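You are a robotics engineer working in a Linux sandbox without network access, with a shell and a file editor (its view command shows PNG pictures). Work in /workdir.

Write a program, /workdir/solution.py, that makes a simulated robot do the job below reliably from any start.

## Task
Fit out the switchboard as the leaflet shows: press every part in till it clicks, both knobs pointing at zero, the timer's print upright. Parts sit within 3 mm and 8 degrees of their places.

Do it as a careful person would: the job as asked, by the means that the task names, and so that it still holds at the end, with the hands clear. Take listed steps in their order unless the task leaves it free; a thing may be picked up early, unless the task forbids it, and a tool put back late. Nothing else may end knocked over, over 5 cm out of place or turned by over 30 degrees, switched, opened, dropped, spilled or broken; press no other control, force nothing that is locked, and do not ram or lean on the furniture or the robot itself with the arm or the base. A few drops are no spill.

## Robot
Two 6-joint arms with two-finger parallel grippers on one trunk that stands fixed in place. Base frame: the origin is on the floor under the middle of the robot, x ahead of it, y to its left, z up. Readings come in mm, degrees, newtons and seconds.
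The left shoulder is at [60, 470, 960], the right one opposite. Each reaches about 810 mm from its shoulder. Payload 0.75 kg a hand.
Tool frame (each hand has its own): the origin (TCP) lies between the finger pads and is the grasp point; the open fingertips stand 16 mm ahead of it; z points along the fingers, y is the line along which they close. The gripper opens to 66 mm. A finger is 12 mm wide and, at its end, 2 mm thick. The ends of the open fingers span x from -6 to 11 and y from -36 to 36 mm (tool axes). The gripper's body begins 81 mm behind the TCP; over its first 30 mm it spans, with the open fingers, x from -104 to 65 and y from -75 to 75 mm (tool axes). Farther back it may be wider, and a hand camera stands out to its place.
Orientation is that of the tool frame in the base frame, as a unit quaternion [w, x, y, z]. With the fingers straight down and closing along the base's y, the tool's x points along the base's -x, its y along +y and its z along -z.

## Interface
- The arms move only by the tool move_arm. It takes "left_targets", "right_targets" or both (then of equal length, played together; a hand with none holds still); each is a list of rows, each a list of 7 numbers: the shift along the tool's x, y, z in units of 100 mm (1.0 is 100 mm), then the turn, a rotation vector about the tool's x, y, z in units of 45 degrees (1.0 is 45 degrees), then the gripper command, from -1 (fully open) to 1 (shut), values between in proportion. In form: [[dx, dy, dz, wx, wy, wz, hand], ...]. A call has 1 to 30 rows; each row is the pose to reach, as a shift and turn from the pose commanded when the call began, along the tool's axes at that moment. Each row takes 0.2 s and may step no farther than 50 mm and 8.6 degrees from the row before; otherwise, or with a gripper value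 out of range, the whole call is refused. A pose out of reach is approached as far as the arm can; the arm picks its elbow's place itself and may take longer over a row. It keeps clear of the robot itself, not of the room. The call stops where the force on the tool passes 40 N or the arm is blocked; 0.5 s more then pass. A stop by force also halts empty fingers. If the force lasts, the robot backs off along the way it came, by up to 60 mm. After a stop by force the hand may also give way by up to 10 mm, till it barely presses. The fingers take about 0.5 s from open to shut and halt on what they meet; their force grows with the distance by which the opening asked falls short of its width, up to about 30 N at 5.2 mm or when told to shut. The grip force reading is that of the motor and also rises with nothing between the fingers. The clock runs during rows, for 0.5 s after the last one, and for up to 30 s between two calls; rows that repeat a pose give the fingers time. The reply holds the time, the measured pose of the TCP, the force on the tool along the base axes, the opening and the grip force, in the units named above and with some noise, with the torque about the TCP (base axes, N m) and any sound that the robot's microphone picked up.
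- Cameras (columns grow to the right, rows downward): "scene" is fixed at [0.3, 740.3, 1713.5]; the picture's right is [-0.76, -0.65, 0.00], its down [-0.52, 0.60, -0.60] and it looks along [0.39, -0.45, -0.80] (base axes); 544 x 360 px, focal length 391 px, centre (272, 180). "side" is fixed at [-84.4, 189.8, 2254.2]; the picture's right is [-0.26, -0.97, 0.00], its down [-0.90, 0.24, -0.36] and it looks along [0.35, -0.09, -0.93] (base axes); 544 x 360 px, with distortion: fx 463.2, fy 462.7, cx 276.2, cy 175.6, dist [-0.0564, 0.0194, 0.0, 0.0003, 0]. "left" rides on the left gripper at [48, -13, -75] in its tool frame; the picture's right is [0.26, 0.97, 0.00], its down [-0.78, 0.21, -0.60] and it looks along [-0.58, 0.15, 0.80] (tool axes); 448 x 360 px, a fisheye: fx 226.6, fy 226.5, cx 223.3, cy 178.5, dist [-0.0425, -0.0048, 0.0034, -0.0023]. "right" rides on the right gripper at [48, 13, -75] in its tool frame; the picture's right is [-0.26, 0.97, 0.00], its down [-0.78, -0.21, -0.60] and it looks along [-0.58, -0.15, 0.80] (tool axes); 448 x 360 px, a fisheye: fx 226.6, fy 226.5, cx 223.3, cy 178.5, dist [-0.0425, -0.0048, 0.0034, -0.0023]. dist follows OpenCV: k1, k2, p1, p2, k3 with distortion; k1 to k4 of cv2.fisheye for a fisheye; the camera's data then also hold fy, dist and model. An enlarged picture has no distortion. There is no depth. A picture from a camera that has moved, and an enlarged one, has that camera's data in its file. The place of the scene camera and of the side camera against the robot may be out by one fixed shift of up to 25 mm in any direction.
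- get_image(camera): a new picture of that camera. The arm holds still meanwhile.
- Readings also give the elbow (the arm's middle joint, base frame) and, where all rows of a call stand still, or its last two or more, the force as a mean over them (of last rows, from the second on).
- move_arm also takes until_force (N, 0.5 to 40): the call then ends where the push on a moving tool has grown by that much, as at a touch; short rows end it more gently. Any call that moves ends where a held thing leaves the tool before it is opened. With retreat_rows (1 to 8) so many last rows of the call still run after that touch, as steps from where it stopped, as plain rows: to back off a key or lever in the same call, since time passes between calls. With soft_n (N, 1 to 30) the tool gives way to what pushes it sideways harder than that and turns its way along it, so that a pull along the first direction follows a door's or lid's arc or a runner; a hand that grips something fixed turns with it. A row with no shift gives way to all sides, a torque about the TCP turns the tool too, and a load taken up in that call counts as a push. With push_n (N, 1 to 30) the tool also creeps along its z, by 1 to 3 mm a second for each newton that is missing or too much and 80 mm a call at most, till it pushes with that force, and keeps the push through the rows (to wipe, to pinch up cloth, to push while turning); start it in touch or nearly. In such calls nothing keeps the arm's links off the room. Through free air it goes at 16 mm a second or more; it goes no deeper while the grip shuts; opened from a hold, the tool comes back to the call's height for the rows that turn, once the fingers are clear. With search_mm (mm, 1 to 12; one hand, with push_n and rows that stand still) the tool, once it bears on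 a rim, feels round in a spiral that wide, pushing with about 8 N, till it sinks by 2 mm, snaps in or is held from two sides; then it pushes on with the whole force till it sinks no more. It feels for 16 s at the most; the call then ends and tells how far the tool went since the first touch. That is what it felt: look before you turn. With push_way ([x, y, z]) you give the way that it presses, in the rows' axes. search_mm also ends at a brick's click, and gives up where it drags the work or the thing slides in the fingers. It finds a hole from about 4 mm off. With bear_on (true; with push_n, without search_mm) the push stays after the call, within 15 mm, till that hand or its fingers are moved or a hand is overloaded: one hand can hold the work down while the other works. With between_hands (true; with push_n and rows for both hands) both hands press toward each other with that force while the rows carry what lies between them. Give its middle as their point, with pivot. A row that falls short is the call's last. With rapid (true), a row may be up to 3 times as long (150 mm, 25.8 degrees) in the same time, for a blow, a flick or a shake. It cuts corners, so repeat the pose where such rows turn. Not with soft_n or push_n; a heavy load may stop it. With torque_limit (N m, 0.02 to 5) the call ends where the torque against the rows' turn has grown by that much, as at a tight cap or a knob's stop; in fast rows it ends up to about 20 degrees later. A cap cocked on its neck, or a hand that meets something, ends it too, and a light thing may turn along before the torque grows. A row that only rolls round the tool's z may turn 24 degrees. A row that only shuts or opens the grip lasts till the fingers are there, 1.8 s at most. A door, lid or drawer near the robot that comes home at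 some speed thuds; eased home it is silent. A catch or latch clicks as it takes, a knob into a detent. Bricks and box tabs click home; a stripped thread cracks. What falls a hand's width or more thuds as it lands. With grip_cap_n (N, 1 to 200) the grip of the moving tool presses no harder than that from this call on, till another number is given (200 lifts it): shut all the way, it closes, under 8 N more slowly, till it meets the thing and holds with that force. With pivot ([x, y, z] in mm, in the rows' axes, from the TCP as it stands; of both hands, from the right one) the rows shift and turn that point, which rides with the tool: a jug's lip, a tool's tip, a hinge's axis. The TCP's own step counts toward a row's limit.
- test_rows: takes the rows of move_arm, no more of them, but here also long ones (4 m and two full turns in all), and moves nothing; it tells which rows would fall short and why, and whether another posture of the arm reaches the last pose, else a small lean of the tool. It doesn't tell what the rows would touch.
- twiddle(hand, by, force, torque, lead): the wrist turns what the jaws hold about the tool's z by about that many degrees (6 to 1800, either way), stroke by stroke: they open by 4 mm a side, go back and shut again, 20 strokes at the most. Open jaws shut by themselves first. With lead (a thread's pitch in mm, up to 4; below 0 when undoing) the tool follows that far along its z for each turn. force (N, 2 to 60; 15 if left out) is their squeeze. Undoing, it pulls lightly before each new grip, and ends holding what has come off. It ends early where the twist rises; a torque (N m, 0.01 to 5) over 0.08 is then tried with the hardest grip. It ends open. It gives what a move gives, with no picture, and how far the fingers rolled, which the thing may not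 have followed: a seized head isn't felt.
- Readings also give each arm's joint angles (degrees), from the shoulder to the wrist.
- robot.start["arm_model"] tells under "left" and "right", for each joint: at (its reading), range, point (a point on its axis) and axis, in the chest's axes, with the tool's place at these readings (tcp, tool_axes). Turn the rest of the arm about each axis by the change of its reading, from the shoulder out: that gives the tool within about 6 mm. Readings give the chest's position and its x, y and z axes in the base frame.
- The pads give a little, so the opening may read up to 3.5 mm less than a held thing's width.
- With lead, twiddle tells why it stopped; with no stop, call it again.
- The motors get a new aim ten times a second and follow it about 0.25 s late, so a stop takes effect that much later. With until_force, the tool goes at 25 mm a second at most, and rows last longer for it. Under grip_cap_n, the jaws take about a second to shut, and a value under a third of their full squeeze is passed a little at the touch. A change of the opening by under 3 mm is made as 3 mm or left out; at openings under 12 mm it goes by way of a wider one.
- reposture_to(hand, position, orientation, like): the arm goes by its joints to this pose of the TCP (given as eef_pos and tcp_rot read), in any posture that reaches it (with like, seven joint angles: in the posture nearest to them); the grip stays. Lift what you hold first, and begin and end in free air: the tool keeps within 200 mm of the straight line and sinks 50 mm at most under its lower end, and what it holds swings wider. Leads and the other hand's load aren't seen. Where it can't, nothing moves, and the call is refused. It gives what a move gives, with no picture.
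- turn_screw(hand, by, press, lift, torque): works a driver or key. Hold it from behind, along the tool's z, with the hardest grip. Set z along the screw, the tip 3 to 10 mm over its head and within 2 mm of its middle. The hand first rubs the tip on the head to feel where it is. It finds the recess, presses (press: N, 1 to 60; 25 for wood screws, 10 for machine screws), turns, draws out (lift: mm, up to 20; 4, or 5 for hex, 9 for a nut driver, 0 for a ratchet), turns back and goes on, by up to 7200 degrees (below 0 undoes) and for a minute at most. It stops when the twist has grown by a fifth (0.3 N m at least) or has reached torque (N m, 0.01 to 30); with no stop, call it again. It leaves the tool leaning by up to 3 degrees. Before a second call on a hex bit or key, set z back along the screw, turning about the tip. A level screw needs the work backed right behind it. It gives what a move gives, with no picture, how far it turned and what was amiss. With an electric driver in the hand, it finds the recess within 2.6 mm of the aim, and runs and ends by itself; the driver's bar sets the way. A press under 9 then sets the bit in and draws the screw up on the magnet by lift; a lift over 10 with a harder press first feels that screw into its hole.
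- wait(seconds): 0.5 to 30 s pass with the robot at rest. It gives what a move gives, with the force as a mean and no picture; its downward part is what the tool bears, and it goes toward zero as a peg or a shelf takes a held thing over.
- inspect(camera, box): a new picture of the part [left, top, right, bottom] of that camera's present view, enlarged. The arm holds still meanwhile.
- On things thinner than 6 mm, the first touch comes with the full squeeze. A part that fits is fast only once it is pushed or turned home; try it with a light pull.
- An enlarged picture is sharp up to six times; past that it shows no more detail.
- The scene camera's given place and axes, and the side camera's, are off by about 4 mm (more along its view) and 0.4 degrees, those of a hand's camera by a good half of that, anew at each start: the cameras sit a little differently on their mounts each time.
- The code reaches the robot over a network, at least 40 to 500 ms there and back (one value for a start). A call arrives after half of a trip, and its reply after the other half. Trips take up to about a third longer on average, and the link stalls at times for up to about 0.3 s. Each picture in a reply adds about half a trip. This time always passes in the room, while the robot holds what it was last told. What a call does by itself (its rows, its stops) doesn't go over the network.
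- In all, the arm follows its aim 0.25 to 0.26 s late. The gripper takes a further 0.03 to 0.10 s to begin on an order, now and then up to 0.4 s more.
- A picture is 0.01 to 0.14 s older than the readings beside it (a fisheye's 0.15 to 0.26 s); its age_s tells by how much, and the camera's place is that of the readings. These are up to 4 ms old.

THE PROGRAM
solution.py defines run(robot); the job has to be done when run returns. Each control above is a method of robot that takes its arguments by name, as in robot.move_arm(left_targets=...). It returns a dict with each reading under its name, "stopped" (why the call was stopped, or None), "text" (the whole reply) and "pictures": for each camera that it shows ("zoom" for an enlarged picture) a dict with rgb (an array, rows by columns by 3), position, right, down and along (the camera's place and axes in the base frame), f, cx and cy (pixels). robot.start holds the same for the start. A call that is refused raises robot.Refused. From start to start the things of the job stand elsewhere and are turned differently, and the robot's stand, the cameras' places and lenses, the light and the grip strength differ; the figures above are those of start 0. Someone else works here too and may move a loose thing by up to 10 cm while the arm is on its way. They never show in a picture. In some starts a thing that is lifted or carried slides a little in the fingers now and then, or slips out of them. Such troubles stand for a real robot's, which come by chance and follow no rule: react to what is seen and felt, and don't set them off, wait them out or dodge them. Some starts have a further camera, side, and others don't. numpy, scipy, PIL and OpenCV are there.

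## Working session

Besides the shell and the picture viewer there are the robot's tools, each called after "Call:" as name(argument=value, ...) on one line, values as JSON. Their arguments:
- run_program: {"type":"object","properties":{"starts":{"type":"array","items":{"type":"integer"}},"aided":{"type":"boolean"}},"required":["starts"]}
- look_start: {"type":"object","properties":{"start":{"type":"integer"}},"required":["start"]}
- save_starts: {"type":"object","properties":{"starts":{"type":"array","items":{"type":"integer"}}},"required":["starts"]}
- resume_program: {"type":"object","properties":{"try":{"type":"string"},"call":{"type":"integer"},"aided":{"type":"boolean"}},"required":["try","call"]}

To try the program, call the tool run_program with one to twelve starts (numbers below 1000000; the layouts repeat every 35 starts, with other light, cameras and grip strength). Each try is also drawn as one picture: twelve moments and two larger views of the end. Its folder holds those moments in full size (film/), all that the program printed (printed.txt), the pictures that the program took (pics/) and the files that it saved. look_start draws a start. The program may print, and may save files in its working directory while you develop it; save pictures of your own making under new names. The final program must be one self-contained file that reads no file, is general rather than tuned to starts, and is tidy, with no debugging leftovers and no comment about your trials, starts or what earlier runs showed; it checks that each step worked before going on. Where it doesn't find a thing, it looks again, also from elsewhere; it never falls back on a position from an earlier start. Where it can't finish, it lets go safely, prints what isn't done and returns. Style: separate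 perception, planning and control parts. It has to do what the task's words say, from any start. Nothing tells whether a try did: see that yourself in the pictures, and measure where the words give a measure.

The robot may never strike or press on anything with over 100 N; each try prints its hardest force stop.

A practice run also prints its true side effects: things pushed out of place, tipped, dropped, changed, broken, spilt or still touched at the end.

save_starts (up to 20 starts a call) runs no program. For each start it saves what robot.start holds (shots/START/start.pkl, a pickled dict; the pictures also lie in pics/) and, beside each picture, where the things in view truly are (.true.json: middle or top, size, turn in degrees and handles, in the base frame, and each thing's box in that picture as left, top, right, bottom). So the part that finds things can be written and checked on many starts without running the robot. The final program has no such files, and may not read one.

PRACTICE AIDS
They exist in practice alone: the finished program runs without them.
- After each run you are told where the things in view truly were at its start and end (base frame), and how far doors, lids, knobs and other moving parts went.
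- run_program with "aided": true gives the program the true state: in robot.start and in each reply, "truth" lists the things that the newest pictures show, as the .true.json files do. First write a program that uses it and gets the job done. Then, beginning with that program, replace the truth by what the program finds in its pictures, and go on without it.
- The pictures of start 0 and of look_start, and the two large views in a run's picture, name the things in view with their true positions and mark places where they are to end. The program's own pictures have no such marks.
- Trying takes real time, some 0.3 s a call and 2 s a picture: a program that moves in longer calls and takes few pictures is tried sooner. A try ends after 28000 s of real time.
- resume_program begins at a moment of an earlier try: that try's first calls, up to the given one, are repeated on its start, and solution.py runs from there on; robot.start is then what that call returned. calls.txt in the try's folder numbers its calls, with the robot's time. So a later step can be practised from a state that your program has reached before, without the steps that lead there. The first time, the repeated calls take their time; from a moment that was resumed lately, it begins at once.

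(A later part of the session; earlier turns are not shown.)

```bash
cd /workdir; cat src/f_kin.py; sed -n 1,190p src/g_plan.py
```

```text
# ======================================================================================
# The arms: kinematics, the gripper's shape and the calibration against the board.
# ======================================================================================

SIDES = ("left", "right")
UPPER_ARM, FOREARM, HAND_LENGTH = (59.55, 300.0), 300.0, 199.7
FULL_OPENING = 66.0
DOWN = turn("y", 180)
# The +y finger of a shut gripper in slices: z, x from, x to, y from, y to
FINGER = ((16, -2.5, 7.5, 0, 1.5), (-39, -17.5, 22.5, 3, 25), (-56, -24, 33, 4, 27), (-85, -24, 33, 4, 27))
# Rail, wrist, camera housing and hand camera: x, y and z ranges
GRIPPER_BODY = (((-30, 25), (-76, 76), (-115, -81)), ((-38, 38), (-35, 35), (-230, -115)),
                ((-113, -56), (-26, 26), (-148, -98)), ((40, 66), (-26, 26), (-90, -66)))


class Linkage:
    """Kinematics of one arm."""

    def __init__(self, model, chest):
        turning = [i for i, axis in enumerate(model["axis"]) if np.linalg.norm(axis) > 0.5]
        self.turning = turning
        self.limits = np.array(model["range"])[turning]
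        self.shoulder = np.array(model["point"][1]) + chest
        self.sense = np.sign(model["axis"][0][2])

    def frames(self, q):
        """The pose of each joint (its axis: z, y, y, z, y, z) and at last that of the tool."""
        s, q = self.sense, np.asarray(q).T
        links = (pose(self.shoulder) @ turn("z", s * q[0]), turn("y", q[1]),
                 shift(UPPER_ARM[0], 0, UPPER_ARM[1]) @ turn("y", q[2]),
                 shift(0, 0, FOREARM) @ turn("z", s * q[3]), turn("y", q[4]), turn("z", s * q[5]),
                 shift(0, 0, HAND_LENGTH))
        return list(itertools.accumulate(links, np.matmul))

    def forward(self, q):
        return self.frames(q)[-1]

    def jacobian(self, q, point=None):
        """Shift (mm) and turn (degrees) of a point that rides on the tool, per degree of each joint."""
        *joints, tool = self.frames(q)
        axes = np.array([T[:3, 1] if i in (1, 2, 4) else self.sense * T[:3, 2] for i, T in enumerate(joints)])
        levers = (tool[:3, 3] if point is None else point) - np.array([T[:3, 3] for T in joints])
        return np.r_[np.radians(np.cross(axes, levers)).T, axes.T]

    def solve(self, tool):
        """The joint angles for one pose or many, elbow up and wrist bent forward; NaN where it is too far."""
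        wrist = tool[..., :3, 3] - HAND_LENGTH * tool[..., :3, 2] - self.shoulder
        upper, crank = np.hypot(*UPPER_ARM), np.arctan2(*UPPER_ARM)
        cos = ((wrist ** 2).sum(-1) - upper ** 2 - FOREARM ** 2) / (2 * upper * FOREARM)
        bend = np.arccos(np.where(abs(cos) < 1, cos, np.nan))
        waist = np.arctan2(wrist[..., 1], wrist[..., 0])
        shoulder = (np.arctan2(np.hypot(wrist[..., 0], wrist[..., 1]), wrist[..., 2]) - crank
                    - np.arctan2(FOREARM * np.sin(bend), upper + FOREARM * cos))
        pitch = shoulder + bend + crank
        along = np.stack([np.cos(waist) * np.sin(pitch), np.sin(waist) * np.sin(pitch), np.cos(pitch)], -1)
        across = np.stack([-np.sin(waist), np.cos(waist), 0 * waist], -1)
        M = np.stack([np.cross(across, along), across, along], -2) @ tool[..., :3, :3]
        return np.degrees(np.stack([self.sense * waist, shoulder, bend + crank,
                                    self.sense * np.arctan2(M[..., 1, 2], M[..., 0, 2]),
                                    np.arccos(np.clip(M[..., 2, 2], -1, 1)),
                                    self.sense * np.arctan2(M[..., 2, 1], -M[..., 2, 0])], -1))

    def elbow(self, q):
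        waist, shoulder = np.radians(self.sense * q[..., 0]), np.radians(q[..., 1]) + np.arctan2(*UPPER_ARM)
        return self.shoulder + np.hypot(*UPPER_ARM) * np.stack(
            [np.cos(waist) * np.sin(shoulder), np.sin(waist) * np.sin(shoulder), np.cos(shoulder)], -1)

    def sharpen(self, q, tool):
        """Coarsely read joint angles, brought in line with the finer reading of the tool's pose."""
        for _ in range(2):
            now = self.forward(q)
            miss = np.r_[tool[:3, 3] - now[:3, 3], pose_step(tool @ inverse(now))[3:]]
            J = self.jacobian(q)
            q = q + np.linalg.solve(J.T @ J + 0.02 * np.eye(6), J.T @ miss)
        return q


def finger_corners(opening, side):
    return np.array([(x, side * (opening / 2 + y), z) for z, *span in FINGER
                     for x in span[:2] for y in span[2:]])


def finger_cover(mount, opening, grow=2.0):
    """A test for the points (camera's axes) that the gripper hides from its own camera."""
    hulls = [ConvexHull(finger_corners(opening, side)).equations for side in (-1, 1)]
    eye = mount[:3, 3]

    def covered(points):
        points = apply(mount, points)
        hidden = points[:, 2] < -70
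        for planes in hulls:
            closing = (points - eye) @ planes[:, :3].T
            at = -(planes[:, :3] @ eye + planes[:, 3] - grow) / np.where(abs(closing) < 1e-9, 1e-9, closing)
            near, far = np.where(closing < 0, at, -1).max(1), np.where(closing > 0, at, 9).min(1)
            hidden |= (near < far) & (near < 1) & (far > 0)
        return hidden

    return covered


class Calibration:
    """Joint offsets, hand-camera mounts and the board's pose, from all sightings of the board."""

    ARM_SLACK = np.array([1, 0.6, 0.6, 4, 3, 4, 2.5, 2.5, 4, 0.3, 0.3, 0.3])
    NOISE = np.diag([0.35, 0.35, 0.35, 0.13, 0.13, 0.1]) ** 2

    def __init__(self, linkages, mounts, board):
        self.linkages, self.given_mounts = linkages, mounts
        self.slack = np.r_[200, 200, 15, 30, self.ARM_SLACK, self.ARM_SLACK]
        self.prior = np.r_[board[:2, 3], TABLE_HEIGHT + BOARD_SIZE[2], heading(board[:2, 0]), np.zeros(24)]
        self.values = self.prior.copy()
        self.sightings = []

    def _arm(self, side, values=None):
        at = 4 + 12 * SIDES.index(side)
        return (self.values if values is None else values)[at:at + 12]

    def board(self, values=None):
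        values = self.values if values is None else values
        return pose(values[:3]) @ turn("z", values[3])

    def offsets(self, side):
        return self._arm(side)[:6]

    def mount(self, side, values=None):
        return self.given_mounts[side] @ step_pose(self._arm(side, values)[6:])

    def camera(self, side, q, values=None):
        return self.linkages[side].forward(q + self._arm(side, values)[:6]) @ self.mount(side, values)

    def _miss(self, values, side, q, seen_at, whiten):
        expected = inverse(self.camera(side, q, values)) @ self.board(values)
        return whiten @ pose_step(inverse(seen_at) @ expected)

    def add(self, side, q, seen_at, spread):
        """Take in the board's pose as a hand's camera saw it, with that pose's covariance."""
        eye = inverse(seen_at)[:3, 3]
        about_eye = np.eye(6)
        about_eye[:3, 3:] = np.radians(np.cross(eye, np.eye(3))).T
        whiten = np.linalg.inv(np.linalg.cholesky(spread + about_eye @ self.NOISE @ about_eye.T))
        self.sightings.append((side, q, seen_at, whiten))
        for _ in range(3):
            normal = np.diag(1 / self.slack ** 2)
            rhs = normal @ (self.prior - self.values)
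            for sighting in self.sightings:
                miss = self._miss(self.values, *sighting)
                J = np.zeros((6, len(self.values)))
                first = 4 + 12 * SIDES.index(sighting[0])
                for i in (*range(4), *range(first, first + 12)):
                    J[:, i] = (self._miss(self.values + 0.01 * np.eye(28)[i], *sighting) - miss) / 0.01
                weight = 1 / (1 + miss @ miss / 30) if sighting is not self.sightings[-1] or _ else 1.0
                normal += weight * J.T @ J
                rhs -= weight * J.T @ miss
            self.values = self.values + np.linalg.solve(normal, rhs)


# ======================================================================================
# Planning: which arm takes a part how, where it is put down on the way, and the paths.
# ======================================================================================

HOVER = 45.0          # straight up and down over each pick and each place
FINGER_ROOM = 8.0     # between each open finger and the part, when taking it
RELEASE_ROOM = 4.0    # and when letting go


def box_surface(ranges, spacing):
    ticks = [np.linspace(a, b, int(np.ceil((b - a) / spacing)) + 1) for a, b in ranges]
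    grid = np.array(list(itertools.product(*ticks)))
    return grid[((grid == grid.min(0)) | (grid == grid.max(0))).any(1)]


BODY_POINTS = np.concatenate([box_surface(ranges, 20) for ranges in GRIPPER_BODY])
# The ways in which the tool may point more or less down
LEANS = np.array([turn("z", toward) @ turn("y", tilt) @ turn("z", roll - toward) @ DOWN for tilt in range(0, 61, 10)
                  for toward in range(0, 360 if tilt else 1, 20) for roll in range(0, 360, 30)])


@functools.lru_cache(None)
def gripper_points(shut, wide):
    """Points on the gripper, its fingers swept between two openings, and the grade of room that each needs."""
    slices, points, grades = np.array(FINGER)[::-1], [], []
    for z in (16, 11, 5, -2, -10, -19, -29, -39, -52, -66, -80):
        x0, x1, y0, y1 = (np.interp(z, slices[:, 0], slices[:, i]) for i in range(1, 5))
        ring = box_surface(((x0, x1), (shut / 2 + y0, wide / 2 + y1), (z, z)), 6 if z > -15 else 14)
        points += [ring, ring * [1, -1, 1]]
        grades += [0 if z > -15 else 1] * 2 * len(ring)
    return np.concatenate(points + [BODY_POINTS]), np.array(grades + [2] * len(BODY_POINTS))


class Terrain:
    """The height of everything on the table, widened by several grades of safety room."""

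    ORIGIN, SIZE, CELL = np.array([100, -750]), (450, 750), 2.0
    SIDEWAYS, UPWARD = (2, 6, 10, 20, 40), np.array([1.5, 4, 7, 18, 40])

    def __init__(self, solids):
        height = np.full(self.SIZE, TABLE_HEIGHT, np.float32)
        for solid in sorted(solids, key=lambda corners: corners[:, 2].max()):
            cells = np.round((solid[:, :2] - self.ORIGIN) / self.CELL * 16).astype(np.int32)
            cv2.fillConvexPoly(height, cv2.convexHull(cells[:, ::-1].copy()), float(solid[:, 2].max()), shift=4)
        discs = (cv2.getStructuringElement(cv2.MORPH_ELLIPSE, (r + 1, r + 1)) for r in self.SIDEWAYS)
        self.heights = np.array([cv2.dilate(height, disc) for disc in discs])

    def _cells(self, points):
        return tuple(((points[..., i] - self.ORIGIN[i]) / self.CELL + 0.5).astype(int).clip(0, self.SIZE[i] - 1)
                     for i in range(2))

    def room(self, poses, points, *gradings):
        """For each pose, the least height of the points that ride on it over what their grades ask."""
        points = points @ poses[:, :3, :3].transpose(0, 2, 1) + poses[:, None, :3, 3]
        cells = self._cells(points)
        rooms = [(points[..., 2] - self.heights[(grades, *cells)] - self.UPWARD[grades]).min(1) for grades in gradings]
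        return rooms if len(rooms) > 1 else rooms[0]

    def clearance(self, spots):
        """How far each spot is from the nearest thing on the table."""
        bare = (self.heights[0] <= TABLE_HEIGHT).astype(np.uint8)
        return cv2.distanceTransform(bare, cv2.DIST_L2, 5)[self._cells(spots)] * self.CELL


class Grasp:
    """A way to hold a part: the tool's pose in the part's frame, the part's width there, and how poor a hold it is."""

    def __init__(self, tool, width, cost, wide=None):
        self.tool, self.width, self.cost = tool, width, cost
        self.wide = wide or min(width + 2 * FINGER_ROOM, FULL_OPENING)
        self.loose = min(width + 2 * RELEASE_ROOM, FULL_OPENING)


def finger_gap(shape, tool, opening):
    return shape.distance(apply(tool, gripper_points(opening, opening)[0])).min()


@functools.lru_cache(None)
def grasps_of(kind):
    tilts = (0, 12, 24, 35, 44, 90, 135, 180) if kind.round else (
        0, 15, 28, 36, 41, 45, 49, 54, 62, 75, 90, 105, 120, 135, 150, 165, 180)
    tilts = {wrap(way * tilt) for tilt in tilts for way in (1, -1)}
    depths = ((6.5, 0), (4, 0.3)) if kind.radius < 38 else ((11, 0),)
    grasps = []
    for (hold, width), tilt, (depth, cost), flip in itertools.product(kind.holds, sorted(tilts), depths, (0, 180)):
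        tool = hold @ turn("y", tilt) @ DOWN @ turn("z", flip) @ shift(-2.5, 0, depth - 16)
        grasp = Grasp(tool, width, cost + abs(hold[2, 1]) + abs(hold[0, 3]) / 20)
        if finger_gap(kind.shape, tool, width) > -0.8 and finger_gap(kind.shape, tool, width + 8) > 3:
            grasps.append(grasp)
    return grasps


def posture_cost(linkage, q, slack=3):
    """How awkward some joint angles are: small in the middle of the range, infinite where they won't do."""
    margin = np.minimum(q - linkage.limits[:, 0], linkage.limits[:, 1] - q)
    margin[:, 2] = np.minimum(margin[:, 2], q[:, 2] - 24)
    margin[:, 4] = np.minimum(margin[:, 4], q[:, 4] - 10)
    roll = np.radians(linkage.sense * q[:, 5])
    margin[:, 4] = np.minimum(margin[:, 4], np.interp(np.cos(roll), (-1, 0.6, 0.95), (118, 112, 95)) - q[:, 4])
    cost = (2 * np.exp(-margin / 8)).sum(1) + (q[:, 3] / 120) ** 2
    return np.where(margin.min(1) > slack, cost, np.inf)


def chord(shape, T):
    """Where the y axis of a pose enters a shape and leaves it; NaN where it misses."""
    y = np.arange(-34, 34.1, 0.25)
    inside = y[shape.distance(apply(T, np.c_[0 * y, y, 0 * y])) < 0]
    return inside[[0, -1]] if len(inside) else np.full(2, np.nan)


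def pinches_of(part):
    """The highest places at which the fingers get a hold on a part: (pose with y across it and z up, width)."""
    into = inverse(part.at)
    for hold, aside in itertools.product([part.at @ hold for hold, _ in part.kind.holds], (-8, -4, 0, 4, 8)):
        if abs(hold[2, 1]) < 0.3:
            for up in range(20, -1, -1):
                T = pose(hold[:3, 3]) @ turn("z", heading(hold[:2, 1]) - 90) @ shift(aside, 0, up)
                ends = np.array([chord(part.kind.shape, into @ T @ shift(*near))
                                 for near in ((0, 0, 0), (0, 0, 2.5), (-2.5, 0, 0), (2.5, 0, 0))])
                if np.ptp(ends, axis=0).max() < 0.8:
                    yield T @ shift(0, ends[0].mean(), 0), np.ptp(ends[0])
                    break


class Move:
    """One part's way in one hand, to the pose put: on its seat, or on the table with stops more moves to go.

    In a rough move the hold is too poor to tell just how the part will lie.
    """

    def __init__(self, part, side, grasp, put, stops, cost, rough=False):
        self.part, self.side, self.grasp = part, side, grasp
        self.put, self.stops, self.cost, self.rough = put, stops, cost, rough


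class Planner:
    STOP_COST = 3.0     # of putting a part down on the way

    def __init__(self, arms, bench):
        self.arms, self.bench = arms, bench
        self.shunned = []       # (side, tool's pose) at which something went wrong

    def arm_costs(self, side, tools):
        """The cost to the arm of coming straight down to each pose."""
        arm = self.arms[side]
        cost = (np.degrees(np.arccos(np.clip(-tools[:, 2, 2], -1, 1))) / 60) ** 2
        cost += np.maximum(*(posture_cost(arm.linkage, arm.joints_for(shift(0, 0, z) @ tools)) for z in (0, HOVER)))
        for other in (tool for other_side, tool in self.shunned if other_side == side):
            off = np.linalg.norm((tools - other)[:, :3] * [60, 60, 60, 1], axis=(1, 2))
            cost += 4 * np.exp(-(off / 30) ** 2)
        return cost

    def hand_costs(self, side, tools, spans, terrain):
        """The cost of the hand's coming straight down to each pose, its fingers sweeping that span of openings."""
        cost = self.arm_costs(side, tools)
        for span in np.unique(spans[np.isfinite(cost)], axis=0):
            points, grades = gripper_points(*span)
            live = np.flatnonzero(np.isfinite(cost) & (spans == span).all(1))
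            for some in np.array_split(live, len(live) // 300 + 1):
                tight, roomy = terrain.room(tools[some], points, grades, grades + (grades > 0))
                cost[some] += np.where(tight > 0, np.clip(-roomy / 12, 0, 1.5), np.inf)
        return cost

    def grip_costs(self, kind, places, terrain, taking, wanted=None):
        """The cost of having a hand on a part, for each place of the part (rows) and each arm and grasp (columns)."""
        grasps, places = grasps_of(kind), np.array(places)
        tools = np.array([grasp.tool for grasp in grasps])
        spans = np.array([(grasp.width, grasp.wide if taking else grasp.loose) for grasp in grasps])
        heights = np.einsum("pi,gij->pgj", places[:, 2, :3], tools[:, :3, :3])
        level = (heights[..., 2] < -np.cos(np.radians(57))) & (abs(heights[..., 1]) < 0.2)
        costs = np.full((len(places), len(SIDES), len(grasps)), np.inf)
        for i, side in enumerate(SIDES):
            p, g = np.nonzero(level if wanted is None else level & wanted.reshape(len(SIDES), -1)[i])
            costs[p, i, g] = self.hand_costs(side, places[p] @ tools[g], spans[g], terrain)
        return (costs + [grasp.cost for grasp in grasps]).reshape(len(places), -1)

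    def take_costs(self, part, terrain):
        return self.grip_costs(part.kind, [part.at], terrain, True)[0]

    def seat_costs(self, kind, seat, terrain):
        """For each arm and grasp, the cost of seating a part, and the part's pose there."""
        goals = self.bench.board @ seat @ turn("z", np.arange(0, 360, kind.period or 15))
        costs = self.grip_costs(kind, shift(0, 0, -1) @ goals, terrain, False)
        return costs.min(0), goals[costs.argmin(0)]

    def free_spots(self, kind, terrain):
        """Places on the table with room for a part, spread out, the handiest first."""
        grid = np.array(list(itertools.product(*(range(low + 40, high - 39, 10) for low, high in TABLE), [0])))
        spots = apply(self.bench.board, grid)[:, :2]
        room = terrain.clearance(spots)
```

```bash
cd /workdir; sed -n 190,400p src/g_plan.py; cat src/h_arm.py
```

```text
        room = terrain.clearance(spots)
        reaches = np.array([np.linalg.norm(spots - arm.linkage.shoulder[:2], axis=1) for arm in self.arms.values()])
        for_one = np.minimum(room, 100) - 0.25 * abs(reaches.min(0) - 400)
        for_both = np.minimum(room, 60) - 0.5 * reaches.max(0)
        chosen, free = [], (room > kind.radius + 8) & (reaches.min(0) < 640)
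        for score in itertools.islice(itertools.cycle((for_one, for_both)), 20):
            if free.any():
                chosen.append(spots[np.argmax(np.where(free, score, -np.inf))])
                free &= np.linalg.norm(spots - chosen[-1], axis=1) > 50
        return chosen

    def plan(self, part, seat, terrain, aside=False):
        """The first move on a part's cheapest way to its seat, or None.  With aside it is put down at least once."""
        kind, grasps = part.kind, grasps_of(part.kind)
        take = self.take_costs(part, terrain)
        if not np.isfinite(take).any():
            return None
        onward, puts = self.seat_costs(kind, seat, terrain)

        def best_move(stops):
            column = np.argmin(take + onward)
            return Move(part, SIDES[column // len(grasps)], grasps[column % len(grasps)], puts[column], stops,
                        take[column] + onward[column])

        moves = [] if aside else [best_move(0)]
        if aside or moves[0].cost > self.STOP_COST + 2:
            places = self.places(kind, kind.stances, terrain)
            costs = self.grip_costs(kind, places, terrain, True, np.isfinite(take) | np.isfinite(onward))
            for stops in (1, 2):
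                if stops == 2:
                    if min(move.cost for move in moves) < 2 * self.STOP_COST + 4:
                        break
                    costs = self.grip_costs(kind, places, terrain, True)
                    onward = (costs + (costs + direct).min(1)[:, None]).min(0) + self.STOP_COST
                direct = onward
                through = costs + (costs + onward).min(1)[:, None] + self.STOP_COST
                onward, puts = through.min(0), places[through.argmin(0)]
                moves.append(best_move(stops))
        move = min(moves, key=lambda move: move.cost)
        return move if np.isfinite(move.cost) else None

    def pinches(self, part, terrain, least_room):
        """(cost, side, grasp) for taking a part by its top, where there is no room for a proper hold."""
        twist, slant, tilt, flip = np.array(list(itertools.product(
            (0,) if part.kind.round else range(-30, 31, 10), (-12, 0, 12), range(-60, 61, 5), (0, 180)))).T
        leans = turn("z", twist) @ turn("x", slant) @ turn("y", tilt) @ DOWN @ turn("z", flip) @ shift(-2.5, 0, -12.5)
        leans[:, :3, 3] += 1.5 * leans[:, :3, 0] * np.sign(leans[:, 2:3, 0])
        into, options = inverse(part.at), []
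        for (hold, width), side in itertools.product(pinches_of(part), SIDES):
            tools = hold @ leans
            tools[:, 2, 3] -= 0.4 * width * abs(tools[:, 2, 1])
            costs = self.arm_costs(side, tools) / 4 + abs(twist) / 15 + abs(slant) / 10
            for wide in np.arange(round(width) + 9, FULL_OPENING + 4, 4).clip(0, FULL_OPENING):
                live = np.flatnonzero(np.isfinite(costs))
                points, grades = gripper_points(wide, wide)
                fingers = points[grades < 2] @ tools[live, :3, :3].transpose(0, 2, 1) + tools[live, None, :3, 3]
                fits = part.kind.shape.distance(apply(into, fingers)).min(1) > 3.5
                if fits.any():
                    live, rooms = live[fits], self.bench.distance(fingers[fits], part).min(1)
                    good = (rooms > least_room) & (terrain.room(tools[live], BODY_POINTS, 1) > 0)
                    options += [(costs[i] + 8 * np.exp(-room / 4), side, Grasp(into @ tools[i], width, 0, wide))
                                for i, room in zip(live[good], rooms[good])]
                    costs[live] = np.inf
        return sorted(options, key=lambda option: option[0])

    def plan_pinch(self, part, seat, terrain, least_room):
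        """A rough move that brings a part out into the open, lying as it does, or None."""
        options = self.pinches(part, terrain, least_room)[:3]
        if not options:
            return None
        places = self.places(part.kind, [pose(axes=part.at[:3, :3])], terrain)
        takes = self.grip_costs(part.kind, places, terrain, True)
        onward = np.minimum((takes + self.seat_costs(part.kind, seat, terrain)[0]).min(1), takes.min(1) + 6)
        for cost, side, grasp in options:
            spans = np.tile((round(grasp.width), grasp.wide), (len(places), 1))
            costs = self.hand_costs(side, shift(0, 0, 2) @ places @ grasp.tool, spans, terrain) + onward
            if np.isfinite(costs.min()):
                return Move(part, side, grasp, places[np.argmin(costs)], 1, cost + costs.min(), rough=True)
        return None

    def free_poses(self, arm, tools, terrain, grade):
        """Joint angles and cost for each pose of the open hand; the cost is infinite where it has no room."""
        q = arm.joints_for(tools)
        cost = posture_cost(arm.linkage, q)
        live = np.flatnonzero(np.isfinite(cost))
        cost[live[terrain.room(tools[live], gripper_points(FULL_OPENING, FULL_OPENING)[0], grade) < 0]] = np.inf
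        return q, cost

    def calibration_poses(self, arm, terrain, count):
        """Joint angles, as unlike each other as can be, at which the hand's camera sees the board."""
        board = self.bench.board
        tools = np.array([board @ shift(x, arm.outward * y, z) @ turn("x", -arm.outward * inward) @ turn("y", pitch)
                          @ turn("z", roll) @ DOWN for x, y, z, inward, pitch, roll in itertools.product(
                              (-90, -20), (30, 100, 170), (100, 160), (0, 22, 44), (-20, 8), range(-100, 101, 25))])
        q, cost = self.free_poses(arm, tools, terrain, 4)
        way = unit((np.linalg.inv(tools @ arm.calibration.mount(arm.side)) @ board)[:, :3, 3])
        good = (cost < 1.5) & (way[:, 2] > 0.8) & (way[:, 1] < 0.2 * way[:, 2])
        if not good.any():
            return []
        q, chosen = q[good], [np.argmax(way[good, 2])]
        while len(chosen) < count:
            chosen.append(np.argmax(np.linalg.norm(q[:, None] - q[chosen], axis=2).min(1)))
        return [q[chosen[0]]] + sorted(q[chosen[1:]], key=lambda angles: angles[5])

    def viewpoint(self, point, terrain, eyes=(), facing=None):
        """The best (arm, joint angles) for a close look at a point.

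        eyes: from where it has been looked at already; facing: the direction of a face that is to be seen.
        """
        tools = pose(point) @ np.concatenate([LEANS[::5] @ shift(0, 0, -distance) for distance in (100, 150, 220)])
        around = point + np.array([(20, 0, 0), (-20, 0, 0), (0, 20, 0), (0, -20, 0)])
        options = []
        for arm in self.arms.values():
            q, costs = self.free_poses(arm, tools, terrain, 3)
            for i in np.flatnonzero(np.isfinite(costs)):
                eye = (tools[i] @ arm.calibration.mount(arm.side))[:3, 3]
                ray = unit(eye - point)
                cost = costs[i] + ((np.degrees(np.arccos(ray[2])) - 22) / 15) ** 2 + np.linalg.norm(eye - point) / 100
                cost += 6 * self.bench.hides(eye, around).mean()
                cost += sum(4 * np.exp(12 * (ray @ unit(other - point) - 1)) for other in eyes)
                cost += 0 if facing is None else 30 * max(0.5 - ray @ facing, 0)
                options.append((cost, arm, q[i]))
        return min(options, key=lambda option: option[0])[1:] if options else None

    def put_costs(self, arm, places, terrain):
        """The cost of bringing the part in a hand, as it lies in the fingers now, down to each place."""
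        spans = np.full((len(places), 2), round(arm.opening) + 1) + (0, 2 * RELEASE_ROOM)
        return self.hand_costs(arm.side, np.array(places) @ inverse(arm.hold), np.minimum(spans, FULL_OPENING), terrain)

    def places(self, kind, stances, terrain):
        return np.array([resting(kind, *spot, turn("z", angle) @ stance) for spot in self.free_spots(kind, terrain)
                         for stance in stances for angle in range(0, 360, 30 if kind.round else 20)])

    def way_out(self, arm, terrain):
        """A place on the table for the part in a hand, or None."""
        kind = arm.load.kind
        places = self.places(kind, kind.stances + [UPSIDE_DOWN], terrain)
        costs = self.put_costs(arm, places, terrain) + [3 * (place[2, 2] < -0.5) for place in places]
        return places[np.argmin(costs)] if np.isfinite(costs).any() else None

    def presses(self, point, terrain):
        """The cheapest (arm, tool's pose) that has the shut fingertips on a point, or None."""
        tips = gripper_points(0, 0)[0]
        tips = tips[tips[:, 2] == tips[:, 2].max()]
        heights = LEANS[:, 2, :3] @ tips.T
        shares = np.exp(-2 * (heights - heights.min(1, keepdims=True)))
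        contacts = shares @ tips / shares.sum(1, keepdims=True)
        tools = np.array([pose(point) @ lean @ pose(-contact) for lean, contact in zip(LEANS, contacts)])
        costs = np.array([self.hand_costs(side, shift(0, 0, 4) @ tools, np.zeros((len(tools), 2)), terrain)
                          for side in SIDES]) + 3 * (1 + LEANS[:, 2, 2])
        side, lean = np.unravel_index(np.argmin(costs), costs.shape)
        return (self.arms[SIDES[side]], tools[lean]) if np.isfinite(costs.min()) else None

    def route(self, side, start, goal, terrain, opening, load=(), grade=3):
        """Joint angles to pass on the way from start to goal, or None.

        load: points of what the hand holds, in the tool's frame.
        """
        arm = self.arms[side]
        points, _ = gripper_points(round(opening), round(opening))
        points = np.concatenate([points, np.reshape(load, (-1, 3))])

        def room(q):
            return terrain.room(arm.tool_at(q), points, grade)

        def clear(a, b, tight=0.0):
            q = np.linspace(a, b, int(abs(a - b).max() / 2) + 2)
            return np.isfinite(posture_cost(arm.linkage, q[1:], slack=-3)).all() and room(q).min() >= tight

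        def exits(q):
            """(cost, way) for ways from q up to where there is room all round."""
            tool = arm.tool_at(q)
            inward = unit((arm.linkage.shoulder - tool[:3, 3]) * [1, 1, 0])
            close = terrain.room(tool[None], points, 1)[0]
            for back, up in itertools.product((0, 40, 90, 160), (0, 20, 45, 80, 130, 200, 280)):
                n = (back + up) // 25 + 1
                tools = np.array([pose(share * (back * inward + [0, 0, up])) @ tool for share in np.arange(n + 1) / n])
                way = arm.joints_for(tools)
                if (np.isfinite(posture_cost(arm.linkage, way[1:], slack=-3)).all() and room(way[-1:])[0] >= 0
                        and terrain.room(tools, points, 1).min() >= min(close - 1, 0)):
                    yield up + 1.5 * back, list(way[1:]) if up + back else []

        pairs = sorted(itertools.product(exits(start), exits(goal)), key=lambda pair: pair[0][0] + pair[1][0])
        for (_, out), (_, back) in pairs[:250]:
            if clear(([start] + out)[-1], ([goal] + back)[-1]):
                return out + back[::-1] + [goal]
        return None


# ======================================================================================
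# Control of one arm.
# ======================================================================================

class Trouble(Exception):
    """A step didn't work."""


class Arm:
    """One arm.  Joint angles are as read; poses are true ones, by way of the calibration.

    The joints are soft and stick, so the arm keeps book of its aim, the angles last commanded,
    and allows for how far each joint lags behind that.
    """

    STIFFNESS = np.array([2.0, 4.0, 8.0, 1.3, 1.7, 0.8])    # N m a degree

    def __init__(self, robot, side):
        self.robot, self.side = robot, side
        self.linkage = Linkage(robot.start["arm_model"][side], np.array([0, 0, robot.start["chest position"][2]]))
        self.calibration = None
        self.note(robot.start)
        self.lens = View(robot.start["pictures"][side])
        self.given_mount = inverse(self.read_pose) @ self.lens.pose
        self.outward = np.sign(self.linkage.shoulder[1])
        self.rest = self.linkage.solve(shift(300, 600 * self.outward, 1020) @ turn("z", 30 * self.outward) @ DOWN)
        self.aim, self.grip = self.q.copy(), -1.0
        self.load = self.hold = None        # the part in the hand, and its pose in the tool's frame
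        self.clicked = False

    def note(self, reply):
        w, x, y, z = reply[self.side + "_tcp_rot"]
        self.read_pose = pose(reply[self.side + "_eef_pos"], Rotation.from_quat([x, y, z, w]).as_matrix())
        read = np.array(reply[self.side + "_joint angles"])[self.linkage.turning]
        self.q = self.linkage.sharpen(read, self.read_pose)
        self.opening = reply[self.side + "_opening"]
        self.force = np.array(reply[self.side + "_contact_force"])  #DBG

    def tool_at(self, q):
        return self.linkage.forward(q + self.calibration.offsets(self.side))

    @property
    def tool(self):
        return self.tool_at(self.q)

    def joints_for(self, tool):
        return self.linkage.solve(tool) - self.calibration.offsets(self.side)

    @staticmethod
    def lag(q, way):
        """Where the joints come to rest against their aim, after moving that way."""
        sag = np.array([0, 0.72 + 0.02 * q[1], 0.3, 0, 0.03, 0])
        friction = np.array([0.16, 0.82 + 0.008 * q[1], 0.3, 0.2, 0.15, 0.12])
        return sag - friction * way

    def reset(self, q):
        tool = self.linkage.forward(q)
        x, y, z, w = Rotation.from_matrix(tool[:3, :3]).as_quat()
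        self.note(self.robot.reposture_to(hand=self.side, position=tool[:3, 3].tolist(), orientation=[w, x, y, z],
                                          like=np.insert(q, 2, 0).tolist()))
        self.aim = np.array(q)

    def send(self, aims):
        """Play one row for each aim."""
        for i in range(0, len(aims), 30):
            back = inverse(self.linkage.forward(self.aim))
            rows = [[*(pose_step(back @ self.linkage.forward(q)) / np.repeat([100, 45], 3)).tolist(), self.grip]
                    for q in aims[i:i + 30]]
            reply = self.robot.move_arm(**{self.side + "_targets": rows})
            self.note(reply)
            self.aim = self.q.copy() if reply["stopped"] else np.array(aims[i:i + 30][-1])
            self.clicked |= any(sound in str(reply.get("heard")) for sound in ("snap", "click"))
            if reply.get("heard"): print("      heard", reply["heard"])  #DBG
            if reply["stopped"]:
                raise Trouble("stopped " + reply["stopped"])

    def play(self, aims, pace=45.0):
        """Go through some aims, with as many rows between them as it takes to keep each within the pace."""
        if not np.isfinite(aims).all():
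            raise Trouble("out of reach")
        rows, last = [], self.aim
        for aim in aims:
            n = 1
            while True:
                part = np.linspace(last, aim, n + 1)
                poses = self.linkage.forward(part)
                steps = np.array([gap(a, b) for a, b in zip(poses, poses[1:])])
                excess = max(steps[:, 0].max() / pace, steps[:, 1].max() / min(8.2, pace / 3))
                if excess <= 1:
                    break
                n = max(n + 1, int(n * excess))
            rows += list(part[1:])
            last = aim
        self.send(rows)

    def lag_down(self, tool, way=1):
        """The lag as the tool comes straight down to a pose, or (way -1) goes straight up from it."""
        q = self.joints_for(tool)
        return self.lag(q, way * np.where(q > self.joints_for(shift(0, 0, 5) @ tool), 1, -1))

    def lower(self, tool, heights):
        """Come straight down through some heights over a pose."""
        self.play([self.joints_for(shift(0, 0, z) @ tool) - self.lag_down(tool) for z in heights], 20)

    def lower_on(self, tool, heights):
        """The same from close by, keeping the corrections that have been made to the aim."""
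        lag = self.q - self.aim
        lag[1] = min(lag[1], self.lag_down(tool)[1] + 0.2)
        self.play([self.joints_for(shift(0, 0, z) @ tool) - lag for z in heights], 20)

    def lift(self, height):
        tool = self.tool
        self.play([self.joints_for(shift(0, 0, share * height) @ tool) - self.lag_down(tool, -1)
                   for share in (0.1, 0.3, 0.6, 1, 1)], 20)

    def servo(self, tool, within, tries=4):
        """Correct the aim till the tool is within some millimetres of a pose that is close by."""
        q = self.joints_for(tool)
        for _ in range(tries):
            if gap(self.tool, tool)[0] < within:
                break
            miss = q - self.q
            way = np.sign(miss) * (abs(miss) > 0.08)
            fresh = q - self.lag(q, 0.8 * way)
            aim = self.aim + 0.9 * miss * abs(way)
            self.play([np.where((fresh - aim) * way > 0, fresh, aim)] * 2)

    def bearing(self, tool, point, force):
        """The aim at which the tool stays in a pose while a point on it (tool's frame) presses down with a force."""
        q = self.joints_for(tool)
        torques = self.linkage.jacobian(q + self.calibration.offsets(self.side), apply(tool, point))[2] * -force
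        lag = self.lag(q, 0)
        lag[1] = self.lag_down(tool)[1]
        return q - lag + np.degrees(torques) / 1000 / self.STIFFNESS

    def ease(self):
        """Stop pressing on whatever the tool touches."""
        self.play([self.q - self.lag(self.q, 0)] * 2)

    def set_opening(self, opening):
        """Set the opening for the next move."""
        self.grip = float(np.clip(1 - 2 * opening / FULL_OPENING, -1, 1))

    def move_fingers(self, opening):
        self.set_opening(opening)
        self.send([self.aim] * 2)

    def look(self, point=None, radius=None):
        """A sight from the hand's camera: all that it shows, or enlarged round a point."""
        mount = self.calibration.mount(self.side)
        if point is None:
            picture = self.robot.get_image(camera=self.side)["pictures"][self.side]
        else:
            seen = apply(inverse(self.tool @ mount), [point])
            size = np.array(self.lens.rgb.shape[1::-1])
            half = np.clip(self.lens.focal[0] * radius / np.linalg.norm(seen), 38, 150)
            middle = np.clip(self.lens.pixels(seen)[0], half, size - half)
            box = [int(edge) for edge in (*(middle - half), *(middle + half))]
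            picture = self.robot.inspect(camera=self.side, box=box)["pictures"]["zoom"]
        view = View(picture)
        self.q = self.linkage.sharpen(self.q, view.pose @ inverse(self.given_mount))
        return view, self.tool @ mount, finger_cover(mount, self.opening)
```

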